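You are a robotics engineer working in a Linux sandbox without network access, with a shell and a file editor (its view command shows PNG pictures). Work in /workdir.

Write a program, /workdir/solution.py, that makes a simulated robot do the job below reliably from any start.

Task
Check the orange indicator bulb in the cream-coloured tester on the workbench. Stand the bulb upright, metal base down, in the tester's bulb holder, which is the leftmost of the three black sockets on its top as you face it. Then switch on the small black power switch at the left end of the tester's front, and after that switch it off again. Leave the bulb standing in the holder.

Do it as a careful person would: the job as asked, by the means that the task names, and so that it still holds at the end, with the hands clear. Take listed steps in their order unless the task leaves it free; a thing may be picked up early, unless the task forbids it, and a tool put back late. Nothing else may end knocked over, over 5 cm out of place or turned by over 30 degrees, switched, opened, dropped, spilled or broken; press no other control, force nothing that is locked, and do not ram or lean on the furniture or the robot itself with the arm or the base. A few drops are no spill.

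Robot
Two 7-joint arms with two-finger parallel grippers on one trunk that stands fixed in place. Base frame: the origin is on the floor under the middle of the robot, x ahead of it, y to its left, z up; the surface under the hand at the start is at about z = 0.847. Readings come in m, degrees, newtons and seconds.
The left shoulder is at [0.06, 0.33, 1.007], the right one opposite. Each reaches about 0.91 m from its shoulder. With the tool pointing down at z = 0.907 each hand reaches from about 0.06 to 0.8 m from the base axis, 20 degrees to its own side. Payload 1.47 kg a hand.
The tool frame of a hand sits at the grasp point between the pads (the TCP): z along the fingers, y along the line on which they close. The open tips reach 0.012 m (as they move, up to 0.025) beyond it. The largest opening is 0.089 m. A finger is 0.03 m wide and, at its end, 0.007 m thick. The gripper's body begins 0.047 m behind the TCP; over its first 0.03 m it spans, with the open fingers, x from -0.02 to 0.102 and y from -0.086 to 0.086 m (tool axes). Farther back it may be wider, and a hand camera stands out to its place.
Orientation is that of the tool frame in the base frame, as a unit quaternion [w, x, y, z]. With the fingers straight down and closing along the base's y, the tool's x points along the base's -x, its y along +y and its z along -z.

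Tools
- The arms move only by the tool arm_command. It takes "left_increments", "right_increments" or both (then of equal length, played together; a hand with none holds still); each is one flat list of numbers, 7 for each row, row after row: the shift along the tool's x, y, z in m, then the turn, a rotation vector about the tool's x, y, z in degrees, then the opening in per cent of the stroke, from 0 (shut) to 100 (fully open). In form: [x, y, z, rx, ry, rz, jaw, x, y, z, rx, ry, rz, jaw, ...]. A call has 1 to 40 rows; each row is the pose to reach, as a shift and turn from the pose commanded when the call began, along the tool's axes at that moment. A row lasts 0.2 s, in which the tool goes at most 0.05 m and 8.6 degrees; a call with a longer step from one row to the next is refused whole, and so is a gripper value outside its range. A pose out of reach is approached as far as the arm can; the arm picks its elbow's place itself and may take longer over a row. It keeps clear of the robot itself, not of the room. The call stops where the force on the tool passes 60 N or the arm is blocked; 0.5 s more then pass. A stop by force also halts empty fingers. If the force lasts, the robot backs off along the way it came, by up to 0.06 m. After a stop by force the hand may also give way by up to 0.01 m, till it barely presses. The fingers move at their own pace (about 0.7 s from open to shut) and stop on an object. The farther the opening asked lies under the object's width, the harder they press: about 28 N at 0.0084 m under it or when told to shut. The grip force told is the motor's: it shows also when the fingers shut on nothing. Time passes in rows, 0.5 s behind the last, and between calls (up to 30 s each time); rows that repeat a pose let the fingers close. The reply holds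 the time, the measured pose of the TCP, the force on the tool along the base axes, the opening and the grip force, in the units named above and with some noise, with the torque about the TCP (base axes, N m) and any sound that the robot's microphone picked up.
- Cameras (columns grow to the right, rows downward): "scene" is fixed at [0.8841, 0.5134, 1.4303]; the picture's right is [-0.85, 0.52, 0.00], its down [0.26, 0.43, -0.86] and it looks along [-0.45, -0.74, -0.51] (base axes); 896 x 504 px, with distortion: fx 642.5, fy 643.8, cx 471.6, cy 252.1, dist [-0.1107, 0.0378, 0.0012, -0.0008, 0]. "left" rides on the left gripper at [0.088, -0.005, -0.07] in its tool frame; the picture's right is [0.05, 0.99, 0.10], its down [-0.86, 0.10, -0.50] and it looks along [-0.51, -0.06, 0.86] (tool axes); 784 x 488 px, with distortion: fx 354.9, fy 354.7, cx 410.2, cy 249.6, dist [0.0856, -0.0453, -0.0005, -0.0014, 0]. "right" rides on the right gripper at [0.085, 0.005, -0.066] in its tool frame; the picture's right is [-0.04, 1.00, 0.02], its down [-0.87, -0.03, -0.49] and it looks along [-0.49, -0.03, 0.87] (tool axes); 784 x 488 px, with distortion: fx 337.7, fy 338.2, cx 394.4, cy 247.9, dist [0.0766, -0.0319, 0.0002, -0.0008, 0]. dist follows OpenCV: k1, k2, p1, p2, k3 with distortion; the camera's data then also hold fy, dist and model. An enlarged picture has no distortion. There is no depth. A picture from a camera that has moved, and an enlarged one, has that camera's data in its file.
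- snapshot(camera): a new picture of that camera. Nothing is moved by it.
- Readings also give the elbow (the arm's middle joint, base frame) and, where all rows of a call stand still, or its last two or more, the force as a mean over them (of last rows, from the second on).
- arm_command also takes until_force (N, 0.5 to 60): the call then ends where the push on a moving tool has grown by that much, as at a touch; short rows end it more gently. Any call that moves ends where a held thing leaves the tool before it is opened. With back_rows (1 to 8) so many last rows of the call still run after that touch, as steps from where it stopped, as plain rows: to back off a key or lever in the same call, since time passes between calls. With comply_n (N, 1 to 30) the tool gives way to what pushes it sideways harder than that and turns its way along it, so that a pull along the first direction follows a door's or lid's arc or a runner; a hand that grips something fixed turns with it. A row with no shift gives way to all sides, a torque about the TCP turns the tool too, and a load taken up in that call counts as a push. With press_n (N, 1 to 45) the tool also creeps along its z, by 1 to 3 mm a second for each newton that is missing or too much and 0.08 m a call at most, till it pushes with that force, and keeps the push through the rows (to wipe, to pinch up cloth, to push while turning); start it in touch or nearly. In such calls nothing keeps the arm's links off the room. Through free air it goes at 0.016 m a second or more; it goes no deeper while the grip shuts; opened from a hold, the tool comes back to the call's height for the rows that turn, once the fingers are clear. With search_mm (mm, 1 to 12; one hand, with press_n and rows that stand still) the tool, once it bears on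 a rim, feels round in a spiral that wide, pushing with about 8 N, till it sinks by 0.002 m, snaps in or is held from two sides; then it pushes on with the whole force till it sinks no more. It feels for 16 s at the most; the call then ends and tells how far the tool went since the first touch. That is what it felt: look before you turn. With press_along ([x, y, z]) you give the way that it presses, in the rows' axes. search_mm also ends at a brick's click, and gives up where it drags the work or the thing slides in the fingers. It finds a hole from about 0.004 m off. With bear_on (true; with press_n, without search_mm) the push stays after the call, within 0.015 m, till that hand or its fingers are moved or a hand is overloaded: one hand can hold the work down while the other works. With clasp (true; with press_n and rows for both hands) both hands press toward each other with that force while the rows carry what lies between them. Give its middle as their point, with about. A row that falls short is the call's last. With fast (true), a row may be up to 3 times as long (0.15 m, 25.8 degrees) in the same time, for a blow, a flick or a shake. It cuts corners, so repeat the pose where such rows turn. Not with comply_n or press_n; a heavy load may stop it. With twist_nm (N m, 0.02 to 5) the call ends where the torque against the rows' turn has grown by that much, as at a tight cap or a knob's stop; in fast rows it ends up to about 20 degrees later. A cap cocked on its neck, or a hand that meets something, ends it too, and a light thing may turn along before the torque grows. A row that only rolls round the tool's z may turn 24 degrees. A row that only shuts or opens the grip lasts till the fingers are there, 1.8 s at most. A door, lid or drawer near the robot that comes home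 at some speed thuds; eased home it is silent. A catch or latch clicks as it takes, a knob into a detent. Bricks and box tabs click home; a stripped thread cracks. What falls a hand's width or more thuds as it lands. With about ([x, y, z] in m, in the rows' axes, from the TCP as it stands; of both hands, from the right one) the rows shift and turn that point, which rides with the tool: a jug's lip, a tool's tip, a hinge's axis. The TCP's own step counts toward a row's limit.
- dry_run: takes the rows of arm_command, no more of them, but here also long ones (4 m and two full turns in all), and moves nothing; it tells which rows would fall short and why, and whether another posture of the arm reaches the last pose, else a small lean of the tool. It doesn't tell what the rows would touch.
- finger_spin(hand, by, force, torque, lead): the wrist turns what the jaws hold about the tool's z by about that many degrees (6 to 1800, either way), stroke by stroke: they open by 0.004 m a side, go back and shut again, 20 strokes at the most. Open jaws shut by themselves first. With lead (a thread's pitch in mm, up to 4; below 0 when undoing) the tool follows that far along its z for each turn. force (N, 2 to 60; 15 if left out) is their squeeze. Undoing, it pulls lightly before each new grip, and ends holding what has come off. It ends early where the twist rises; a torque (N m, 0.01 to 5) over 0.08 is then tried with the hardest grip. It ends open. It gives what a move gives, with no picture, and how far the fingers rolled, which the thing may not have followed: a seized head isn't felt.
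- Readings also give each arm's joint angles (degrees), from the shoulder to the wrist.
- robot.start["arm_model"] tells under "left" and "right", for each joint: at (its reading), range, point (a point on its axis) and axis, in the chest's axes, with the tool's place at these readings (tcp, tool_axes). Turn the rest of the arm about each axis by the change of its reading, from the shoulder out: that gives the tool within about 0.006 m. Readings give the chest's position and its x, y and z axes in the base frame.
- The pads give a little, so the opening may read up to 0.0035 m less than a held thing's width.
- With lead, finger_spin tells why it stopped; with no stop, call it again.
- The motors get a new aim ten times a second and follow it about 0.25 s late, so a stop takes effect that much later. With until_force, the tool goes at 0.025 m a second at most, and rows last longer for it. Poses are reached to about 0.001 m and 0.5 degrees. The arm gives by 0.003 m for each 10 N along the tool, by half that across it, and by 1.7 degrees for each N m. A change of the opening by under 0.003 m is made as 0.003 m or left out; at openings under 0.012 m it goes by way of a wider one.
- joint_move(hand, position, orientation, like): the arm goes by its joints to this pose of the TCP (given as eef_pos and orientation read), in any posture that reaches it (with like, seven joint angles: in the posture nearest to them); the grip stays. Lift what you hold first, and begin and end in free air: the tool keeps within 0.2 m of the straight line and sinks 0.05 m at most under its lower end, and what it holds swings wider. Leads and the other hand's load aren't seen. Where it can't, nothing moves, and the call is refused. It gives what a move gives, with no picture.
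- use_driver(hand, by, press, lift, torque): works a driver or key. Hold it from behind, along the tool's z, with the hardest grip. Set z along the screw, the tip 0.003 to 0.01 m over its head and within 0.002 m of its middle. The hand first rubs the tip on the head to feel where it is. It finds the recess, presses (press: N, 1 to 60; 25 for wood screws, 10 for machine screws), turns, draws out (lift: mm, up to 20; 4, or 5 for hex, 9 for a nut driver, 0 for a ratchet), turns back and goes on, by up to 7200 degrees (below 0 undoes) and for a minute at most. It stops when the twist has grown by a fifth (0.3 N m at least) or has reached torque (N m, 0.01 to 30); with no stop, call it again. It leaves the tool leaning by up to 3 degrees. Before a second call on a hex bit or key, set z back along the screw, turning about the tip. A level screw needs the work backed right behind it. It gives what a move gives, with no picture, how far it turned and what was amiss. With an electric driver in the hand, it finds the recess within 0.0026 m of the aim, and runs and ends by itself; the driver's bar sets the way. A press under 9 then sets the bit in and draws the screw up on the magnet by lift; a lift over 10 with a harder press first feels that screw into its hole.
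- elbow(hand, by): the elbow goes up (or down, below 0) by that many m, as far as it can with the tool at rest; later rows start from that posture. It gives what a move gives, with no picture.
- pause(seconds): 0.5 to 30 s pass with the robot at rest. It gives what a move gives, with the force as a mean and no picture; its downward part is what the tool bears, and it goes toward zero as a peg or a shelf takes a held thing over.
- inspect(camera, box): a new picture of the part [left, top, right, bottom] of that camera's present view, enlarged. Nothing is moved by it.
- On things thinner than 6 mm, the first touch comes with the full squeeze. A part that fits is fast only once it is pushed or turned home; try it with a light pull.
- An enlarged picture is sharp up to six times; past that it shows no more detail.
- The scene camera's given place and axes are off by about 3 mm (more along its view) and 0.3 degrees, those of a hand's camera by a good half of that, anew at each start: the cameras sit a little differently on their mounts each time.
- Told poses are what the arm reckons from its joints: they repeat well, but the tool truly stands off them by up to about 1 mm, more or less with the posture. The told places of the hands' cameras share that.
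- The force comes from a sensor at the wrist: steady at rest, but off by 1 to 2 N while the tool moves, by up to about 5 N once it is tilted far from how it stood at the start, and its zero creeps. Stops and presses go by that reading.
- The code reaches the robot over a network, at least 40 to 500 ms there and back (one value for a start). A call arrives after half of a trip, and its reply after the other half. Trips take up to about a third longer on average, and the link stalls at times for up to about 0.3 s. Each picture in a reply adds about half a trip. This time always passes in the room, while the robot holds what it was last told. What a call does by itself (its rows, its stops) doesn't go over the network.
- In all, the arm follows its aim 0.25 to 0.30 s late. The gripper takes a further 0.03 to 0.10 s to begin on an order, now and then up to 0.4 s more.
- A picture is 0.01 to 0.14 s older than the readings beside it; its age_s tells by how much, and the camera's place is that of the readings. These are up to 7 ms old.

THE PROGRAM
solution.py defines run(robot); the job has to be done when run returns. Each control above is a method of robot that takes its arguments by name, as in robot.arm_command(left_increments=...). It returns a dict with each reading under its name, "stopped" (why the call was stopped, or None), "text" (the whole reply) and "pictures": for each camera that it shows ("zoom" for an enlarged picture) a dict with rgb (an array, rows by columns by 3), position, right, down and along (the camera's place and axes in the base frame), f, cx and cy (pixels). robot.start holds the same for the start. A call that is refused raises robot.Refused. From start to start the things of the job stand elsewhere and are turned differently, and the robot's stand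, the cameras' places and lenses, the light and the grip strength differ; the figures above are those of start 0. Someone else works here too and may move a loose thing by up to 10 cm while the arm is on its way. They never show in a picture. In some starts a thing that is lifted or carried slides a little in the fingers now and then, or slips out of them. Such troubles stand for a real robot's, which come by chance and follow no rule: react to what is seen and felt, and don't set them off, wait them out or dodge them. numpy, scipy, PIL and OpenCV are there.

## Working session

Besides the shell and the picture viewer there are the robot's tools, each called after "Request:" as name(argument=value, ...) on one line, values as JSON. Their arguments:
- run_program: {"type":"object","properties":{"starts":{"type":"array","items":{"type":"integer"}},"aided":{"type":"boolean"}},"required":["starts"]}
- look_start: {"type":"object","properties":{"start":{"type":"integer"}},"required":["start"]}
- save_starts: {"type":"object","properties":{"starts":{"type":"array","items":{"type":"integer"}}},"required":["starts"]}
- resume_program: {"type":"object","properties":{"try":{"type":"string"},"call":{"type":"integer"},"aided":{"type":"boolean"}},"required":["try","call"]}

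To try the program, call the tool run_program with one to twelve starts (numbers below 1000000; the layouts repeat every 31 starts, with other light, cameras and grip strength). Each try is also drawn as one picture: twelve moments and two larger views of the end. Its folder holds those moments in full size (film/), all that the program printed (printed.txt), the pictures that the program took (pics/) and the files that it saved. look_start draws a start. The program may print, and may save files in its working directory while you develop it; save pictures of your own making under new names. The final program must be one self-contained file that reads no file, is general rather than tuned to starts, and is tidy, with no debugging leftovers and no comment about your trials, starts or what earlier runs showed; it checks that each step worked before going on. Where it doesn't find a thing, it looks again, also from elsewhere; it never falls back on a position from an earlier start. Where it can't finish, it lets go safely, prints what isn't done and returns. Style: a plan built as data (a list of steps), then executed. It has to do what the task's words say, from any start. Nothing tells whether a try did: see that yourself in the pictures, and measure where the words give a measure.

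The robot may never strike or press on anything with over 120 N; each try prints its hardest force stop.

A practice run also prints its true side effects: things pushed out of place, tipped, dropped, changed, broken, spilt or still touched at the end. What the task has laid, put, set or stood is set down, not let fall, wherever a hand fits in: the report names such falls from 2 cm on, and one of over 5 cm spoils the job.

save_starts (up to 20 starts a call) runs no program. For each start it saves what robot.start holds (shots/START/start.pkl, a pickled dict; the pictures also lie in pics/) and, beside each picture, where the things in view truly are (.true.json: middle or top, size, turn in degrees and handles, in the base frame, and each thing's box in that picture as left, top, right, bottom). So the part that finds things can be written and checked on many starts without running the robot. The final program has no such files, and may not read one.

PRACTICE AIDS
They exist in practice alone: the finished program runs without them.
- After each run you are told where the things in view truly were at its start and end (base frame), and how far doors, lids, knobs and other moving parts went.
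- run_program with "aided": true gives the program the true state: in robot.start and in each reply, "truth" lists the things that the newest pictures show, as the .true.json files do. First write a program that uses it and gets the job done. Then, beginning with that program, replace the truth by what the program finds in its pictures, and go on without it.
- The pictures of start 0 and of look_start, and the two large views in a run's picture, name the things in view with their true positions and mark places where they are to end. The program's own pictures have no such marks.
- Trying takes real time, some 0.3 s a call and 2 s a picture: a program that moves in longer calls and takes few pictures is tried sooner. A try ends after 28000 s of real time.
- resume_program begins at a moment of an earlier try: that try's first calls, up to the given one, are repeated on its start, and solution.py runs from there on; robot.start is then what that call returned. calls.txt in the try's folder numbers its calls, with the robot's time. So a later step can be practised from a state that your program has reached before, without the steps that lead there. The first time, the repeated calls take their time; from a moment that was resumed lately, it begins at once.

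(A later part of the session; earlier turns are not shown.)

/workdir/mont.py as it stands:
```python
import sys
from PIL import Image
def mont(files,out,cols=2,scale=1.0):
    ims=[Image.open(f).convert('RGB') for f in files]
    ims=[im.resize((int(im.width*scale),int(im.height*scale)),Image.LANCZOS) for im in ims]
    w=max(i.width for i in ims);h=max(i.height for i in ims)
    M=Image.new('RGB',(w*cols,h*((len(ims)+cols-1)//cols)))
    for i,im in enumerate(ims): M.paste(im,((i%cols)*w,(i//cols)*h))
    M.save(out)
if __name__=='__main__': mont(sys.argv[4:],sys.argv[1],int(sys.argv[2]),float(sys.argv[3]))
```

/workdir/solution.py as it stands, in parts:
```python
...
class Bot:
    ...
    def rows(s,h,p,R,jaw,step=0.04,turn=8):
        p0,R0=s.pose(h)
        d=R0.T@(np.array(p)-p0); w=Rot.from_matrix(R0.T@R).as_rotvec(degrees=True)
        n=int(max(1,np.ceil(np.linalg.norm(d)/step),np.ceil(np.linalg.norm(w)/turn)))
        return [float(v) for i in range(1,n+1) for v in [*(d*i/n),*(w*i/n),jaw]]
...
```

```bash
cd /workdir && ls runs/003_start0/pics/*.png; python3 mont.py pics/a.png 2 1 $(ls runs/003_start0/pics/*zoom.png) $(ls runs/003_start0/pics/*right.png | sed -n 2p)
```

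```text
runs/003_start0/pics/000_left.png
runs/003_start0/pics/000_right.png
runs/003_start0/pics/000_scene.png
runs/003_start0/pics/005_right.png
runs/003_start0/pics/007_right.png
runs/003_start0/pics/008_zoom.png
runs/003_start0/pics/012_right.png
runs/003_start0/pics/013_zoom.png
runs/003_start0/pics/017_right.png
runs/003_start0/pics/018_zoom.png
runs/003_start0/pics/019_zoom.png
runs/003_start0/pics/020_zoom.png
runs/003_start0/pics/025_left.png
```

View /workdir/pics/a.png

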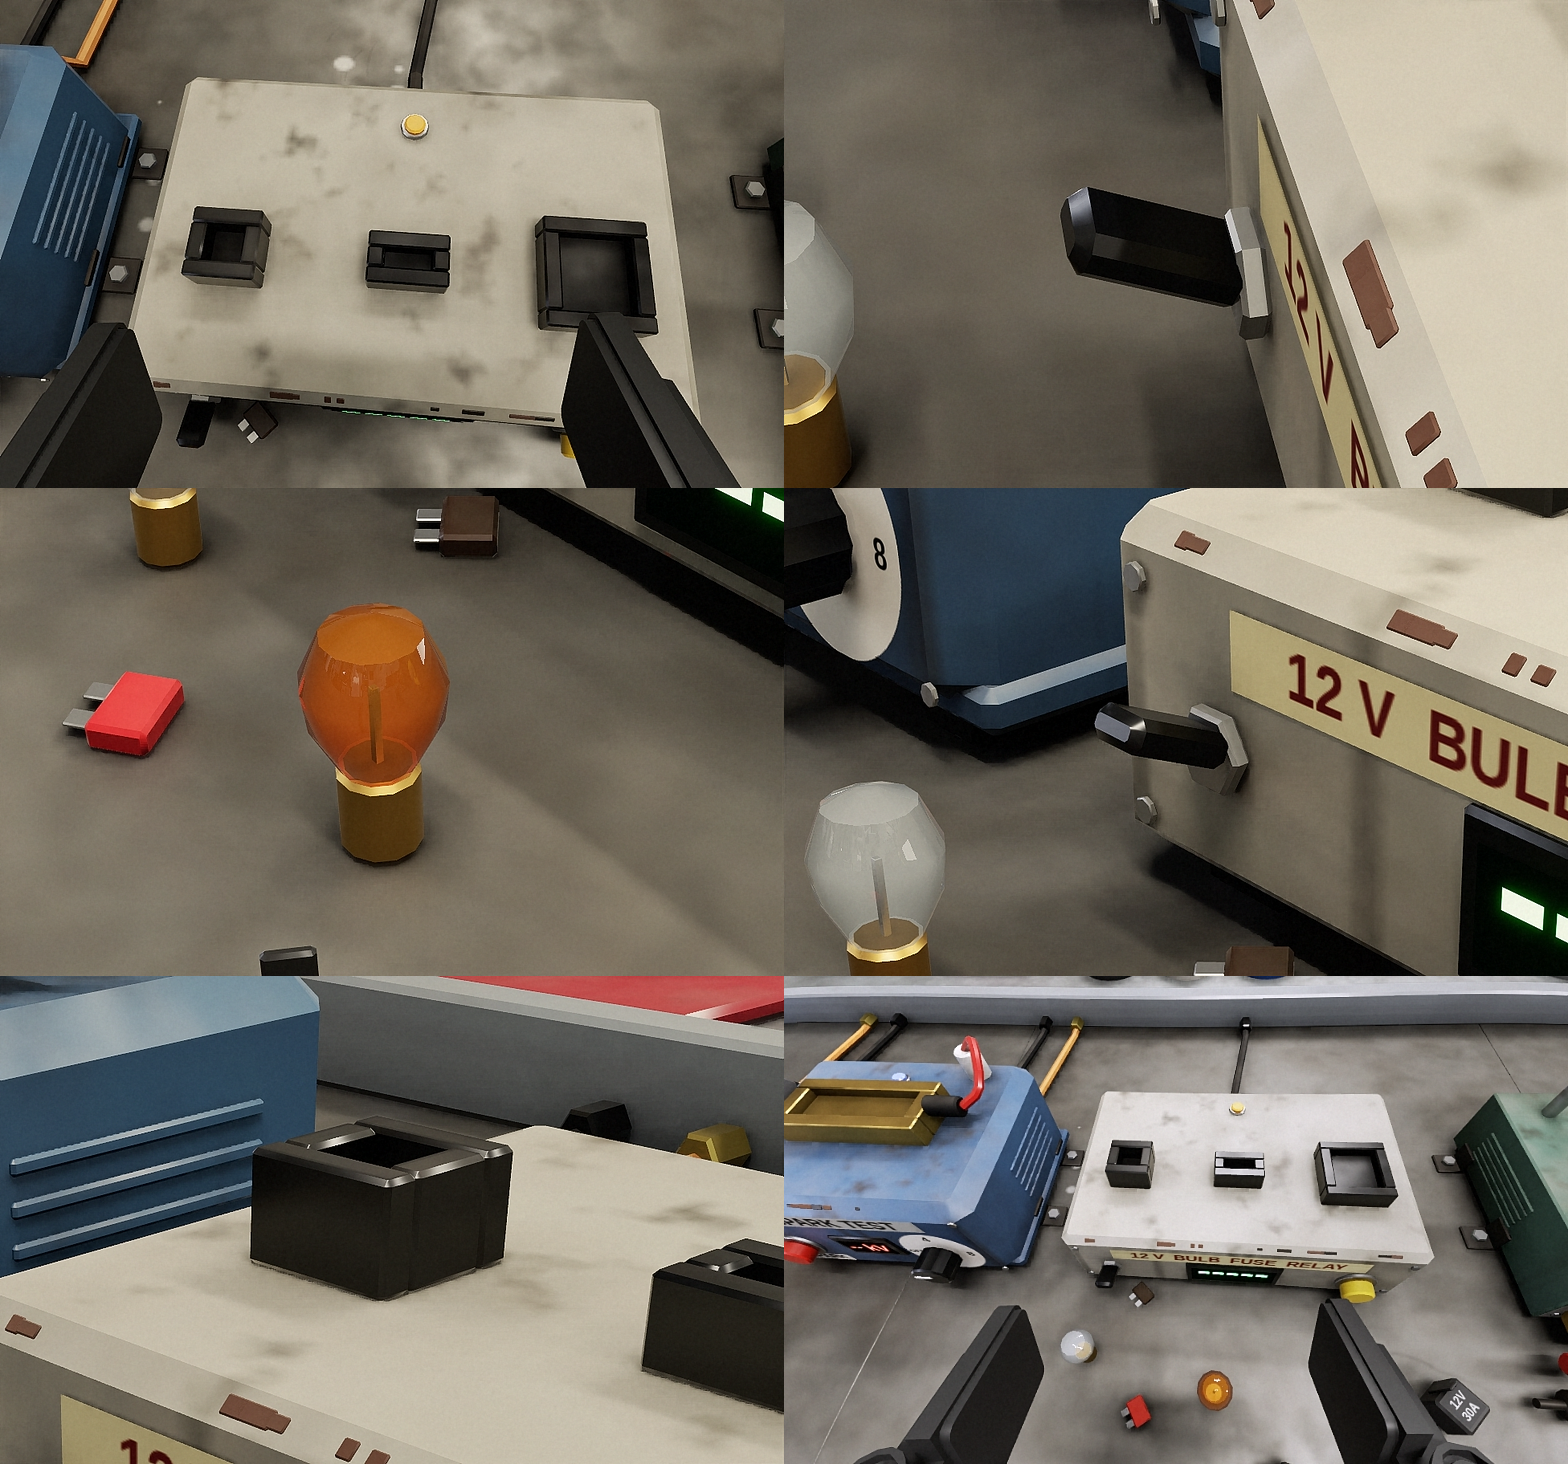

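```bash
cd /workdir && cat > dev.py <<'E'
import json,numpy as np,cv2,glob
from PIL import Image
from scipy.optimize import least_squares
from scipy.ndimage import map_coordinates
from scipy.spatial.transform import Rotation as Rot
def load(f):
    d=json.load(open(f[:-4]+'.json')); d['rgb']=np.array(Image.open(f).convert('RGB'))
    for k in('position','right','down','along'): d[k]=np.array(d[k])
    return d
class Cam:
    def __init__(s,p):
        s.rgb=p['rgb'];s.pos=p['position'];s.R=np.array([p['right'],p['down'],p['along']])
        s.K=np.array([[p['f'],0,p['cx']],[0,p.get('fy',p['f']),p['cy']],[0,0,1]]);s.d=np.array(p.get('dist',[0]*5),float)
    def proj(s,P):
        c=(np.atleast_2d(P)-s.pos)@s.R.T
        return cv2.projectPoints(c,np.zeros(3),np.zeros(3),s.K,s.d)[0][:,0]
    def ray(s,uv):
        n=cv2.undistortPoints(np.array(uv,float).reshape(-1,1,2),s.K,s.d)[:,0]
        r=np.c_[n,np.ones(len(n))]@s.R; return r/np.linalg.norm(r,axis=1)[:,None]
    def onz(s,uv,z):
        r=s.ray(uv);return s.pos+r*((z-s.pos[2])/r[:,2])[:,None]
E
cat > m1.py <<'E'
from dev import *
np.set_printoptions(precision=1,suppress=True)
H=np.array([0.775,-0.058,0.935]);Rz=Rot.from_euler('z',-5.1,degrees=True).as_matrix()
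loc=lambda P:(P-H)@Rz*1000
c=Cam(load('runs/003_start0/pics/008_zoom.png'))
print('top',loc(c.onz([[193,78],[648,100],[150,378],[560,412],[660,112],[690,330],[415,126]],0.917)))
print('holder',loc(c.onz([[196,207],[264,210],[255,278],[181,275]],0.935)))
print('fuse',loc(c.onz([[369,231],[449,234],[449,285],[366,281]],0.930)))
print('relay',loc(c.onz([[540,216],[648,221],[657,333],[543,327]],0.929)))
# bulb
c=Cam(load('runs/003_start0/pics/018_zoom.png'))
im=cv2.resize(c.rgb[90:400,270:480],None,fx=3,fy=3,interpolation=cv2.INTER_CUBIC)
Image.fromarray(im).save('pics/a.png')
def silhouette_fit(cams,bodies,x0,iters=6,rng=(8,6,4,3,3,3)):
    x=np.array(x0,float)
    for it in range(iters):
        obs=[]
        for c in cams:
            g=cv2.GaussianBlur(c.rgb.astype(np.float32).mean(2),(0,0),0.7)
            for bi,V in enumerate(bodies(x)):
                if np.min((V-c.pos)@c.R[2])<0.02: continue
                uv=c.proj(V)
                if uv.min()<0 or uv[:,0].max()>780 or uv[:,1].max()>484: continue
                h=cv2.convexHull(uv.astype(np.float32),returnPoints=False).ravel()
                sc=c.K[0,0]/np.linalg.norm(V.mean(0)-c.pos)/1000
                for i,j in zip(h,np.roll(h,-1)):
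                    e=uv[j]-uv[i];L=np.linalg.norm(e)
                    if L<6*sc: continue
                    n=np.array([e[1],-e[0]])/L
                    if n@(uv[i]-uv.mean(0))<0:n=-n
                    for t in np.linspace(.2,.8,6):
                        p=c.proj(V[i]*(1-t)+V[j]*t)[0]
                        ss=np.arange(-rng[it]*sc/2-1,rng[it]*sc/2+1,.25)
                        q=p+ss[:,None]*n
                        v=map_coordinates(g,[q[:,1],q[:,0]],order=1);dv=np.convolve(np.gradient(v),np.ones(5)/5,'same');k=dv.argmax()
                        if dv[k]>2: obs.append((c,bi,i,j,t,q[k],n,sc))
        def res(x):
            B=bodies(x)
            return np.array([(c.proj(B[b][i]*(1-t)+B[b][j]*t)[0]-q)@n/sc for c,b,i,j,t,q,n,sc in obs])
        r=least_squares(res,x,loss='cauchy',f_scale=.5);x=r.x
        print(x,len(obs),np.median(abs(r.fun)).round(2))
    return x
box=lambda cx,cy,a,b,z0,z1:np.array([[cx+i*a/2,cy+j*b/2,z] for i in(-1,1) for j in(-1,1) for z in(z0,z1)])
def bodies(x):
    R=Rot.from_euler('z',x[3],degrees=True).as_matrix()
    lever=box(-x[13]/2-1,0,x[13]-2,x[14],-x[15]/2,x[15]/2)@Rot.from_euler('y',25,degrees=True).as_matrix().T+[-70,x[16],x[17]]
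    B=[box(0,0,x[4],x[4],-x[5],0),box(0,-x[6],x[7],x[8],-x[5],-x[5]+x[9]),box(0,-x[10],x[11],x[11],-x[5],-x[5]+x[12]),lever]
    return [H+(b@R.T+x[:3])/1000 for b in B]
cams=[Cam(load(f)) for f in sorted(glob.glob('runs/00[23]_start0/pics/*.png')) if '000_' not in f and ('right' in f or 'zoom' in f)]
silhouette_fit(cams,bodies,[0,0,0,-5,31,18,78,21,35,13,158,46,12,28,10,10,15,-48])
E
python3 m1.py
```

```text
top [[ 111.    50.4  -18. ]
 [ 111.5 -223.1  -18. ]
 [ -64.3   36.8  -18. ]
 [ -63.5 -163.8  -18. ]
 [ 103.8 -229.1  -18. ]
 [ -20.2 -229.2  -18. ]
 [  85.9  -88.   -18. ]]
holder [[ 21.   24.2   0. ]
 [ 21.8 -11.8   0. ]
 [-14.  -12.7   0. ]
 [-15.2  24.6   0. ]]
fuse [[  15.8  -66.8   -5. ]
 [  17.1 -107.9   -5. ]
 [  -9.3 -108.5   -5. ]
 [ -10.4  -67.4   -5. ]]
relay [[  30.4 -154.6   -6. ]
 [  31.5 -209.    -6. ]
 [ -24.8 -207.1   -6. ]
 [ -26.1 -153.9   -6. ]]
[ -2.3   0.2   5.1  -4.6  29.8  16.6  80.4  21.   33.5   9.9 157.4  47.3
   9.7  24.2  12.5   6.5  18.8 -53.4] 608 1.01
[ -2.8  -0.2   7.4  -4.9  29.3  15.8  81.1  21.2  29.9   9.1 158.1  48.6
   8.9  23.8  12.3   6.8  18.8 -55.3] 654 0.59
[ -3.6  -0.6  10.2  -4.6  27.9  18.5  80.5  20.7  29.   10.7 157.7  49.6
   6.7  22.9  12.3   6.9  19.7 -57.7] 603 0.44
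[ -3.7  -0.8  11.6  -4.7  27.6  20.   80.2  20.2  28.7  13.  157.9  49.
   8.3  22.8  12.4   6.9  19.7 -59.1] 599 0.37
[ -3.7  -0.8  11.6  -4.8  27.5  20.1  80.1  19.6  28.7  14.4 160.1  48.4
  10.4  22.8  12.4   6.9  19.6 -59.1] 630 0.4
[ -3.7  -0.9  11.6  -4.9  27.4  20.1  80.1  19.7  28.6  14.3 161.9  47.6
  12.3  22.9  12.4   7.   19.5 -59.2] 637 0.39
```

View /workdir/pics/a.png

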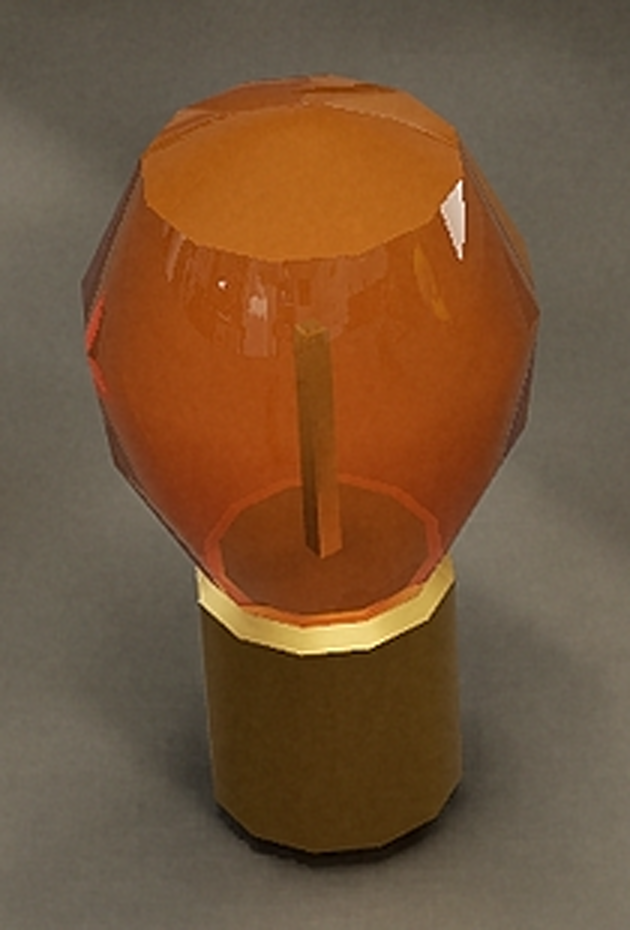

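```bash
cd /workdir && python3 - <<'E'
s=open('m1.py').read()
s=s.replace("silhouette_fit(cams,bodies,[0,0,0,-5,31,18,78,21,35,13,158,46,12,28,10,10,15,-48])","x=silhouette_fit(cams,bodies,[0,0,14,-5,33,20,85,22,37,15,170,49,14,28,10,10,15,-48],10,(8,8,6,6,4,4,3,3,3,3))")
s=s.replace("0.917","0.929")
s+='''
ims=[]
for f in ['runs/003_start0/pics/008_zoom.png','runs/003_start0/pics/013_zoom.png','runs/003_start0/pics/019_zoom.png','runs/003_start0/pics/020_zoom.png','runs/002_start0/pics/010_zoom.png']:
    c=Cam(load(f));im=c.rgb.copy()
    for V in bodies(x): cv2.polylines(im,[np.int32(cv2.convexHull(c.proj(V).astype(np.float32))*16)],True,(0,255,0),1,cv2.LINE_AA,4)
    ims.append(im)
c=Cam(load('runs/003_start0/pics/018_zoom.png'));im=c.rgb.copy()
B=c.onz([[381,356]],0.847)[0];print(B*1000)
a=np.linspace(0,2*np.pi,40)
for r,z in [(7.5,0),(7.5,18),(6.5,19),(13,35),(9,46),(0.3,48)]:
    cv2.polylines(im,[np.int32(c.proj(B+np.c_[r*np.cos(a),r*np.sin(a),z+0*a]/1000)*16)],True,(0,255,0),1,cv2.LINE_AA,4)
ims.append(im)
Image.fromarray(np.vstack([np.hstack(ims[i:i+2]) for i in(0,2,4)])).save('pics/a.png')
'''
open('m1.py','w').write(s)
E
python3 m1.py | (head -7; tail -3)
```

```text
top [[ 103.2   44.6   -6. ]
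 [ 103.7 -216.8   -6. ]
 [ -64.3   31.6   -6. ]
 [ -63.5 -160.1   -6. ]
 [  96.3 -222.5   -6. ]
 [ -22.2 -222.6   -6. ]
 [  79.2  -87.6   -6. ]]
```

View /workdir/pics/a.png

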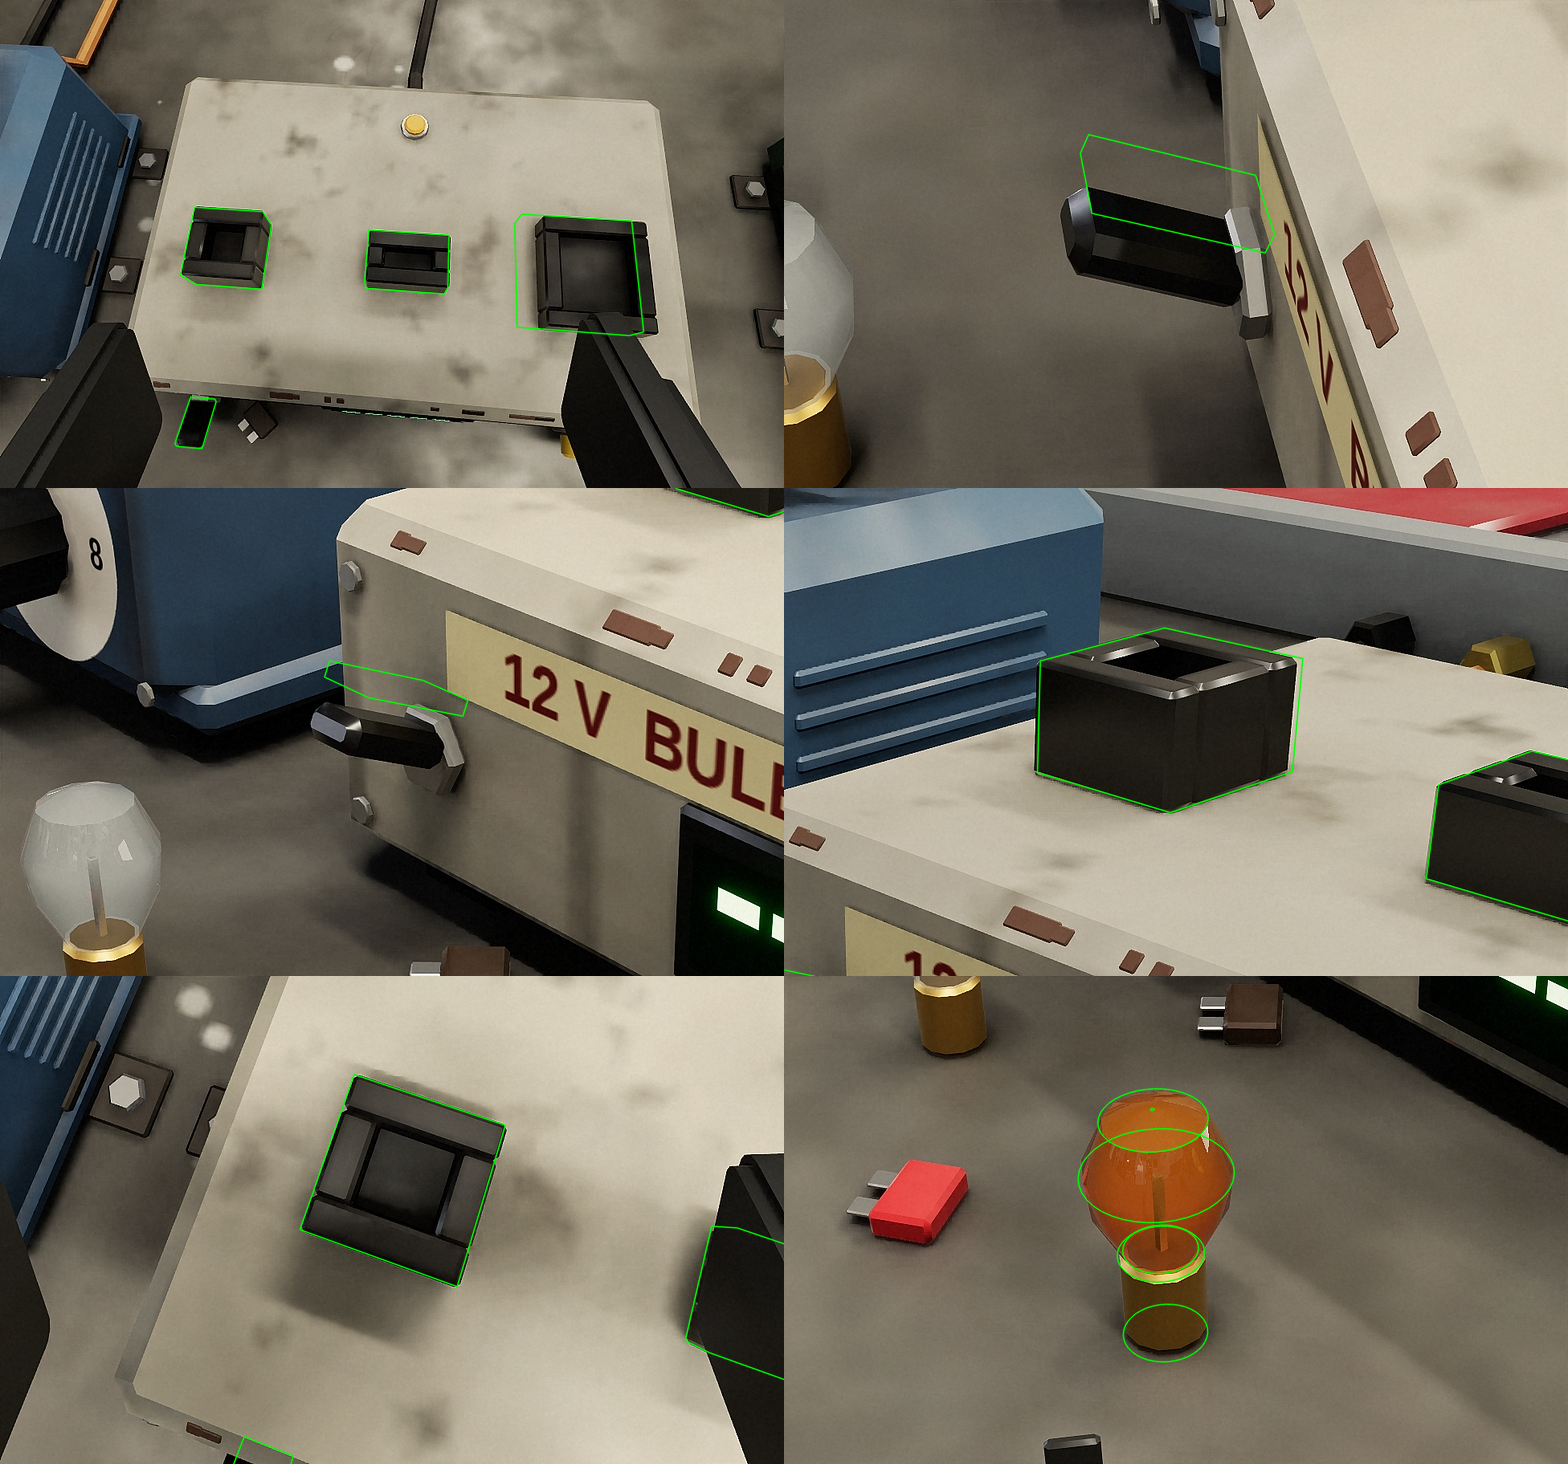

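```bash
cd /workdir && sed -i 's/\[0,0,14,-5,33,20,85,22,37,15,170,49,14,28,10,10,15,-48\]/[0,0,8,-5,33,20,88,24,38,15,176,49,14,28,11,9,15,-56]/; s/0.929)/0.922)/' m1.py && python3 m1.py > o.txt; head -7 o.txt; tail -4 o.txt
```

```text
top [[ 107.8   48.   -13. ]
 [ 108.3 -220.5  -13. ]
 [ -64.3   34.7  -13. ]
 [ -63.5 -162.2  -13. ]
 [ 100.7 -226.3  -13. ]
 [ -21.1 -226.5  -13. ]
 [  83.1  -87.8  -13. ]]
  15.3  27.1  13.1   5.1  15.5 -62.9] 810 0.36
[ -0.    2.7  12.8  -5.2  34.2  21.3  89.5  25.6  39.3  16.  178.9  50.3
  15.3  27.1  13.    5.3  15.5 -62.8] 814 0.37
[ 605.3 -118.5  847. ]
```

```bash
cd /workdir && cat > head.py <<'E'
import numpy as np, cv2, pickle
from scipy.optimize import least_squares
from scipy.spatial.transform import Rotation as Rot
np.set_printoptions(precision=4,suppress=True,linewidth=200)
UP=np.array([0,0,1.])
def quat2R(q): return Rot.from_quat(q,scalar_first=True).as_matrix()
def lean(az,tilt):
    a,t=np.radians([az,tilt])
    z=np.array([np.sin(t)*np.cos(a),np.sin(t)*np.sin(a),-np.cos(t)])
    x=np.array([np.cos(t)*np.cos(a),np.cos(t)*np.sin(a),np.sin(t)])
    return np.column_stack([x,np.cross(z,x),z])
def proj(p,P):
    R=np.array([p['right'],p['down'],p['along']]); c=R@(np.array(P)-p['position'])
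    K=np.array([[p['f'],0,p['cx']],[0,p.get('fy',p['f']),p['cy']],[0,0,1]])
    return cv2.projectPoints(c[None],np.zeros(3),np.zeros(3),K,np.array(p.get('dist',[0]*5),float))[0].ravel()
class Arm:
    def __init__(s,robot,h):
        s.r=robot;s.h=h;s.last=robot.start;s.jaw=100;s.m=robot.start['arm_model'][h]
        s.chest=np.array(robot.start['chest position']);s.sh=s.chest+s.m['point'][0]
        p,R=s.pose();c=robot.start['pictures'][h];s.lens={k:c[k] for k in('f','fy','cx','cy','dist')}
        s.cp=R.T@(c['position']-p);s.cR=np.array([c['right'],c['down'],c['along']])@R
    def pose(s): return np.array(s.last[s.h+'_eef_pos']),quat2R(s.last[s.h+'_orientation'])
    def az(s,P): return np.degrees(np.arctan2(P[1]-s.sh[1],P[0]-s.sh[0]))
    def fk(s,q):
        m=s.m;p=np.array(m['tcp']);R=np.array(m['tool_axes']).T
        for i in range(6,-1,-1):
            T=Rot.from_rotvec(np.array(m['axis'][i])*(q[i]-m['at'][i]),degrees=True).as_matrix()
            p=m['point'][i]+T@(p-m['point'][i]);R=T@R
        return p+s.chest,R
    def ik(s,p,R):
        q0=np.array([s.az(p)*s.m['axis'][0][2],10,0,110,0,30,0.])
        lo,hi=np.array(s.m['range']).T
        def f(q):
            a,A=s.fk(q)
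            return np.r_[(a-p)*1000,Rot.from_matrix(A.T@R).as_rotvec(degrees=True)*3,(q-q0)*[.01,.002,.01,.002,.006,.002,.004]]
        r=least_squares(f,q0,bounds=(lo+8,hi-8));return r.x,np.linalg.norm(r.fun[:6])
    def log(s,tag,p):
        L=s.last;h=s.h
        print(f"{L['t']:.1f} {tag} {h} err",np.round((np.array(L[h+'_eef_pos'])-p)*1000,1),'F',L[h+'_wrist_force'],'w',L[h+'_gripper_width'],L[h+'_grasp_force'],np.round(L[h+'_joint angles']).astype(int),L['stopped'],{k:v for k,v in L.items() if not k.startswith(('left','right','chest')) and k not in('t','text','stopped','pictures','truth')})
    def travel(s,p,R):
        q,e=s.ik(np.array(p),R)
        s.last=s.r.joint_move(hand=s.h,position=list(map(float,p)),orientation=Rot.from_matrix(R).as_quat(scalar_first=True).tolist(),like=q.tolist())
        s.log(f'travel {np.round(q).astype(int)} {e:.1f}',p)
    def path(s,ps,R=None,jaw=None,step=0.03,hold=0,**k):
        if jaw is not None:s.jaw=jaw
        p0,R0=s.pose();R=R0 if R is None else R
        w=Rot.from_matrix(R0.T@R).as_rotvec(degrees=True);rows=[];a=np.zeros(6)
        for p in ps:
            b=np.r_[R0.T@(np.array(p)-p0),w]
            n=int(max(1,np.ceil(np.linalg.norm((b-a)[:3])/step),np.ceil(np.linalg.norm((b-a)[3:])/7)))
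            rows+=[[*(a+(b-a)*i/n),s.jaw] for i in range(1,n+1)];a=b
        rows+=[rows[-1]]*hold
        s.last=s.r.arm_command(**{s.h+'_increments':np.ravel(rows).tolist()},**k);s.log('move',ps[-1])
    def move(s,p,R=None,**k): s.path([p],R,**k)
    def grip(s,w):
        s.jaw=min(100,w/0.0887*100)
        s.last=s.r.arm_command(**{s.h+'_increments':[0,0,0,0,0,0,s.jaw]*2});s.log('grip',s.pose()[0])
    def zoom(s,P,size):
        p,R=s.pose();A=s.cR@R.T;c=dict(s.lens,position=p+R@s.cp,right=A[0],down=A[1],along=A[2])
        return zoom(s.r,s.h,c,P,size,784,488)
def zoom(robot,name,c,P,size,W,Hh):
    u,v=proj(c,P);hh=min(Hh/2,max(Hh/12,c['f']*size/2/((P-c['position'])@c['along'])));w=hh*W/Hh
    u=np.clip(u,w,W-w);v=np.clip(v,hh,Hh-hh)
    return robot.inspect(camera=name,box=[int(u-w),int(v-hh),int(u+w),int(v+hh)])
def things(r):
    t=r['truth'];return {x['name']:x for x in (t['things'] if isinstance(t,dict) else t)}
E
cat > body.py <<'E'
def run(robot):
    L,Rr=Arm(robot,'left'),Arm(robot,'right')
    T=things(robot.start)
    def upd(r):
        t=things(r);T.update(t);b=t.get('indicator bulb',{});print('   truth',b.get('centre'),b.get('tilt'),b.get('foot_top_z'),t.get('tester power switch',{}).get('now'))
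    H=np.array(T['bulb holder']['top']); S=np.array(T['tester power switch']['pivot']); yaw=T['bulb holder']['yaw']+90
    Y=Rot.from_euler('z',yaw,degrees=True).as_matrix()
    B=lambda:np.array(T['indicator bulb']['centre'])+UP*0.010
    a,w=L,Rr
    w.travel([0.35,-0.60,1.15],lean(-30,25))
    robot.snapshot(camera=w.h)
    RH=lean(a.az(H),45)
    a.travel(H+Y@[-0.13,-0.08,0.14],RH); upd(robot.snapshot(camera=a.h))
    a.move(H+Y@[-0.03,0.01,0.10],RH); upd(robot.snapshot(camera=a.h))
    a.move(H+Y@[-0.10,0.02,0.13],RH)
    RB=lean(a.az(B()),45)
    a.travel(B()+UP*0.16,RB); upd(robot.snapshot(camera=a.h))
    off=-RB[:,2]*0.012
    a.move(B()+off+UP*0.05,RB); upd(a.zoom(B(),0.08))
    a.move(B()+off+UP*0.05,RB,jaw=55)
    a.move(B()+off,RB,step=0.015); upd(a.zoom(B(),0.07))
    a.grip(0.020); upd(a.zoom(B(),0.07))
    a.move(B()+off+UP*0.18,RB)
    G=lambda:a.pose()[0]+a.pose()[1][:,2]*0.012
    upd(a.zoom(G(),0.07))
    off=-RH[:,2]*0.012
    a.travel(H+off+UP*0.12,RH)
    w.travel(H+Y@[-0.19,-0.20,0.04],lean(yaw+48,85))
    a.move(H+off+UP*(0.034+0.014+0.012),RH)
    upd(a.zoom(G(),0.07)); upd(w.zoom(H+UP*0.035,0.10));robot.snapshot(camera=w.h)
    zoom(robot,'scene',robot.start['pictures']['scene'],H+UP*0.035,0.1,896,504)
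    a.move(H+off+UP*(0.034-0.004),RH,step=0.002,until_force=3)
    upd(w.zoom(H+UP*0.035,0.10))
    a.grip(0.045)
    a.move(a.pose()[0]+UP*0.06-RH[:,2]*0.02,RH,step=0.015)
    upd(a.zoom(H+UP*0.034,0.07));upd(w.zoom(H+UP*0.035,0.10))
    RS=lean(yaw,22)
    tip=lambda d:S+Y@[-0.027*np.cos(np.radians(25-d)),0,0.027*np.sin(np.radians(25-d))]
    off=-RS[:,2]*0.017
    a.travel(tip(0)+Y@[-0.05,0,0.16],RS)
    a.move(tip(0)+Y@[-0.07,0,0.08],RS,jaw=100)
    upd(a.zoom(S,0.08));upd(w.zoom(S,0.08))
    a.move(tip(0)+off+UP*0.05,RS,jaw=25)
    a.move(tip(0)+off,RS,step=0.005,until_force=5)
    upd(w.zoom(S+UP*0.02,0.14))
    a.grip(0.004)
    for d in (10,20,30,40,50,54):
        a.move(tip(d)+off,RS,hold=2)
    upd(w.zoom(S+UP*0.02,0.14))
    a.grip(0.022)
    a.path([tip(0)+off+UP*0.05,tip(0)+Y@[-0.07,0,0.08]],RS,step=0.015)
    a.grip(0.09)
    upd(a.zoom(S,0.08));upd(w.zoom(S,0.08));robot.snapshot(camera=w.h)
    a.move(tip(0)+off+UP*0.05,RS,jaw=25)
    a.move(tip(50)+off,RS,step=0.005,until_force=5)
    a.grip(0.004)
    for d in (40,30,20,10,0,-4):
        a.move(tip(d)+off,RS,hold=2)
    a.grip(0.022)
    a.path([tip(0)+off+UP*0.05,tip(0)+Y@[-0.07,0,0.12]],RS,step=0.015)
    upd(w.zoom(S,0.08))
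E
cat > extra.py <<'E'
    w.travel([0.5,-0.2,1.06],lean(90,90))
    a.travel([0.53,0.05,1.10],lean(0,45))
    for j in (0.09,0.045,0.024,0.012):
        a.grip(j); w.zoom(np.array([0.49,0.05,1.15]),0.2); print(a.pose())
    w.travel([0.45,-0.25,1.06],lean(90,90))
    a.travel([0.45,0.05,1.10],lean(-90,0))
    for j in (0.045,0.022):
        a.grip(j); w.zoom(np.array([0.45,0.05,1.15]),0.2); print(a.pose())
E
cat head.py body.py extra.py > solution.py
```

```text
(no output)
```

Request:
run_program(starts=[0], aided=true)

```text
start 0: the program ran to its end; ended at 114 s after 80 calls; force stops 0; side effects: none; picture: runs/004_start0/film.png
truly, at the start (base frame, m): indicator bulb middle [0.608, -0.12, 0.871], turned 127.0 degrees; bulb holder top [0.775, -0.058, 0.935], turned -95.0 degrees; tester power switch middle [0.693, -0.035, 0.894], turned to 0.0 degrees (shut 0.0, open 50.0); relay middle [0.547, -0.17, 0.86], turned -37.0 degrees; tail light bulb middle [0.631, 0.052, 0.871], turned -54.0 degrees; tail light bulb middle [0.64, -0.014, 0.871], turned -141.0 degrees; fuse middle [0.597, -0.06, 0.85], turned 29.0 degrees; relay middle [0.599, -0.292, 0.86], turned -51.0 degrees; chamber pressure dial middle [0.707, 0.109, 0.895], turned to 0.0 degrees (shut 0.0, open 180.0); new spark plug middle [0.654, 0.295, 0.856], turned -3.0 degrees; continuity test button middle [0.679, -0.24, 0.882], slid to -0.0 (shut 0.0, open 0.006); spark test button middle [0.722, 0.233, 0.897], slid to -0.0 (shut 0.0, open 0.006)
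truly, at the end (base frame, m): indicator bulb middle [0.774, -0.058, 0.959], turned 137.0 degrees; bulb holder top [0.775, -0.058, 0.935], turned -95.0 degrees; tester power switch middle [0.693, -0.035, 0.894], turned to 0.0 degrees (shut 0.0, open 50.0); relay middle [0.547, -0.17, 0.86], turned -37.0 degrees; relay middle [0.599, -0.292, 0.86], turned -51.0 degrees; tail light bulb middle [0.631, 0.052, 0.871], turned -54.0 degrees; continuity test button middle [0.679, -0.24, 0.882], slid to -0.0 (shut 0.0, open 0.006); injector tester bleed valve middle [0.621, -0.4, 0.879], turned to 90.0 degrees (shut 0.0, open 90.0); diesel injector middle [0.595, -0.41, 0.859], turned -5.0 degrees; tail light bulb middle [0.64, -0.014, 0.871], turned -141.0 degrees; fuse middle [0.597, -0.06, 0.85], turned 29.0 degrees; chamber pressure dial middle [0.707, 0.109, 0.895], turned to 0.0 degrees (shut 0.0, open 180.0); scorched fuse middle [0.692, -0.06, 0.85], turned 42.0 degrees; diesel injector middle [0.583, -0.54, 0.859], turned -5.0 degrees; spark test button middle [0.722, 0.233, 0.897], slid to -0.0 (shut 0.0, open 0.006); new spark plug middle [0.654, 0.295, 0.856], turned -3.0 degrees
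truly, parts that move: tester power switch turns from 0 (shut) to 50 (open) degrees: 0 at the start, 0 to 50 on the way, 0 at the end; chamber pressure dial turns from 0 (shut) to 180 (open) degrees: 0 at the start, 0 to 0 on the way, 0 at the end; continuity test button slides from 0 (shut) to 6 (open) mm: -0 at the start, -0 to -0 on the way, -0 at the end; spark test button slides from 0 (shut) to 6 (open) mm: -0 at the start, -0 to -0 on the way, -0 at the end; injector tester lever turns from 0 (shut) to 35 (open) degrees: -0 at the start, -0 to -0 on the way, -0 at the end; radiator cap tester bleed valve turns from 0 (shut) to 90 (open) degrees: 90 at the start, 90 to 90 on the way, 90 at the end; injector tester bleed valve turns from 0 (shut) to 90 (open) degrees: 90 at the start, 90 to 90 on the way, 90 at the end; radiator cap tester lever turns from 0 (shut) to 35 (open) degrees: -0 at the start, -0 to -0 on the way, -0 at the end
6, -0.1, 0.3] w 0.0224 0.1 [ 34  38  -1  79 -13  45  35] None {'stops so far': 2}
90.9 move left err [-1.  -0.4 -0.7] F [-0.3, -0.3, 0.4] w 0.0224 0.1 [ 37  22   0  87 -14  53  38] None {'stops so far': 2}
   truth [0.774, -0.058, 0.959] 0 [0.935, 0.983] 0.0
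93.9 travel [  94 -105  -80  130  -20   50  -68] 0.0 right err [-0.5 -0.2  0.7] F [0.1, -0.5, -0.4] w 0.0887 0.1 [ 91 -78 -85 130  16  49 -95] None {'stops so far': 2}
95.8 travel [ 31 -11   6 122 -42  38  64] 0.0 left err [-0.2  0.2 -0.3] F [-0.1, -0.4, 0.4] w 0.0224 0.1 [ 31 -11   6 122 -42  38  64] None {'stops so far': 2}
97.6 grip left err [0. 0. 0.] F [-0.4, -0.6, 0.4] w 0.0887 0.1 [ 31 -11   6 122 -42  38  64] None {'stops so far': 2}
(array([0.5298, 0.0502, 1.1   ]), array([[ 0.7099,  0.    ,  0.7043],
       [ 0.    , -1.    ,  0.    ],
       [ 0.7043,  0.    , -0.7099]]))
99.7 grip left err [0. 0. 0.] F [-0.3, -0.3, 0.4] w 0.0449 0.1 [ 31 -11   6 122 -42  38  64] None {'stops so far': 2}
(array([0.5298, 0.0502, 1.1   ]), array([[ 0.7099,  0.    ,  0.7043],
       [ 0.    , -1.    ,  0.    ],
       [ 0.7043,  0.    , -0.7099]]))
101.5 grip left err [0. 0. 0.] F [-0.4, -0.4, 0.5] w 0.0235 0.0 [ 31 -11   6 122 -42  38  64] None {'stops so far': 2}
(array([0.5298, 0.0502, 1.1   ]), array([[ 0.7099,  0.    ,  0.7043],
       [ 0.    , -1.    ,  0.    ],
       [ 0.7043,  0.    , -0.7099]]))
103.4 grip left err [0. 0. 0.] F [-0.4, -0.4, 0.5] w 0.0116 0.0 [ 31 -11   6 122 -42  38  64] None {'stops so far': 2}
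(array([0.5298, 0.0502, 1.1   ]), array([[ 0.7099,  0.    ,  0.7043],
       [ 0.    , -1.    ,  0.    ],
       [ 0.7043,  0.    , -0.7099]]))
106.9 travel [  -9    5  -18  129   72  110 -137] 0.0 right err [-0.1  0.3  0.1] F [0.2, -0.1, -0.4] w 0.0887 0.2 [ -10    5  -16  129   72  110 -137] None {'stops so far': 2}
110.2 travel [ 36   1   0  94   0  85 -54] 0.0 left err [-0.1 -0.3 -0.1] F [-0.3, -0.6, 0.1] w 0.0116 0.0 [ 35   1   1  94   0  85 -54] None {'stops so far': 2}
111.8 grip left err [0. 0. 0.] F [-0.1, -0.2, 0.1] w 0.0449 0.2 [ 35   1   1  94   0  85 -54] None {'stops so far': 2}
(array([0.4499, 0.0499, 1.0998]), array([[ 0.0028, -1.    ,  0.0014],
       [-1.    , -0.0028, -0.0014],
       [ 0.0014, -0.0014, -1.    ]]))
113.7 grip left err [0. 0. 0.] F [-0.2, -0.5, 0.3] w 0.0218 0.0 [ 35   1   1  94   0  85 -54] None {'stops so far': 2}
(array([0.4499, 0.0499, 1.0998]), array([[ 0.0028, -1.    ,  0.0014],
       [-1.    , -0.0028, -0.0014],
       [ 0.0014, -0.0014, -1.    ]]))
```

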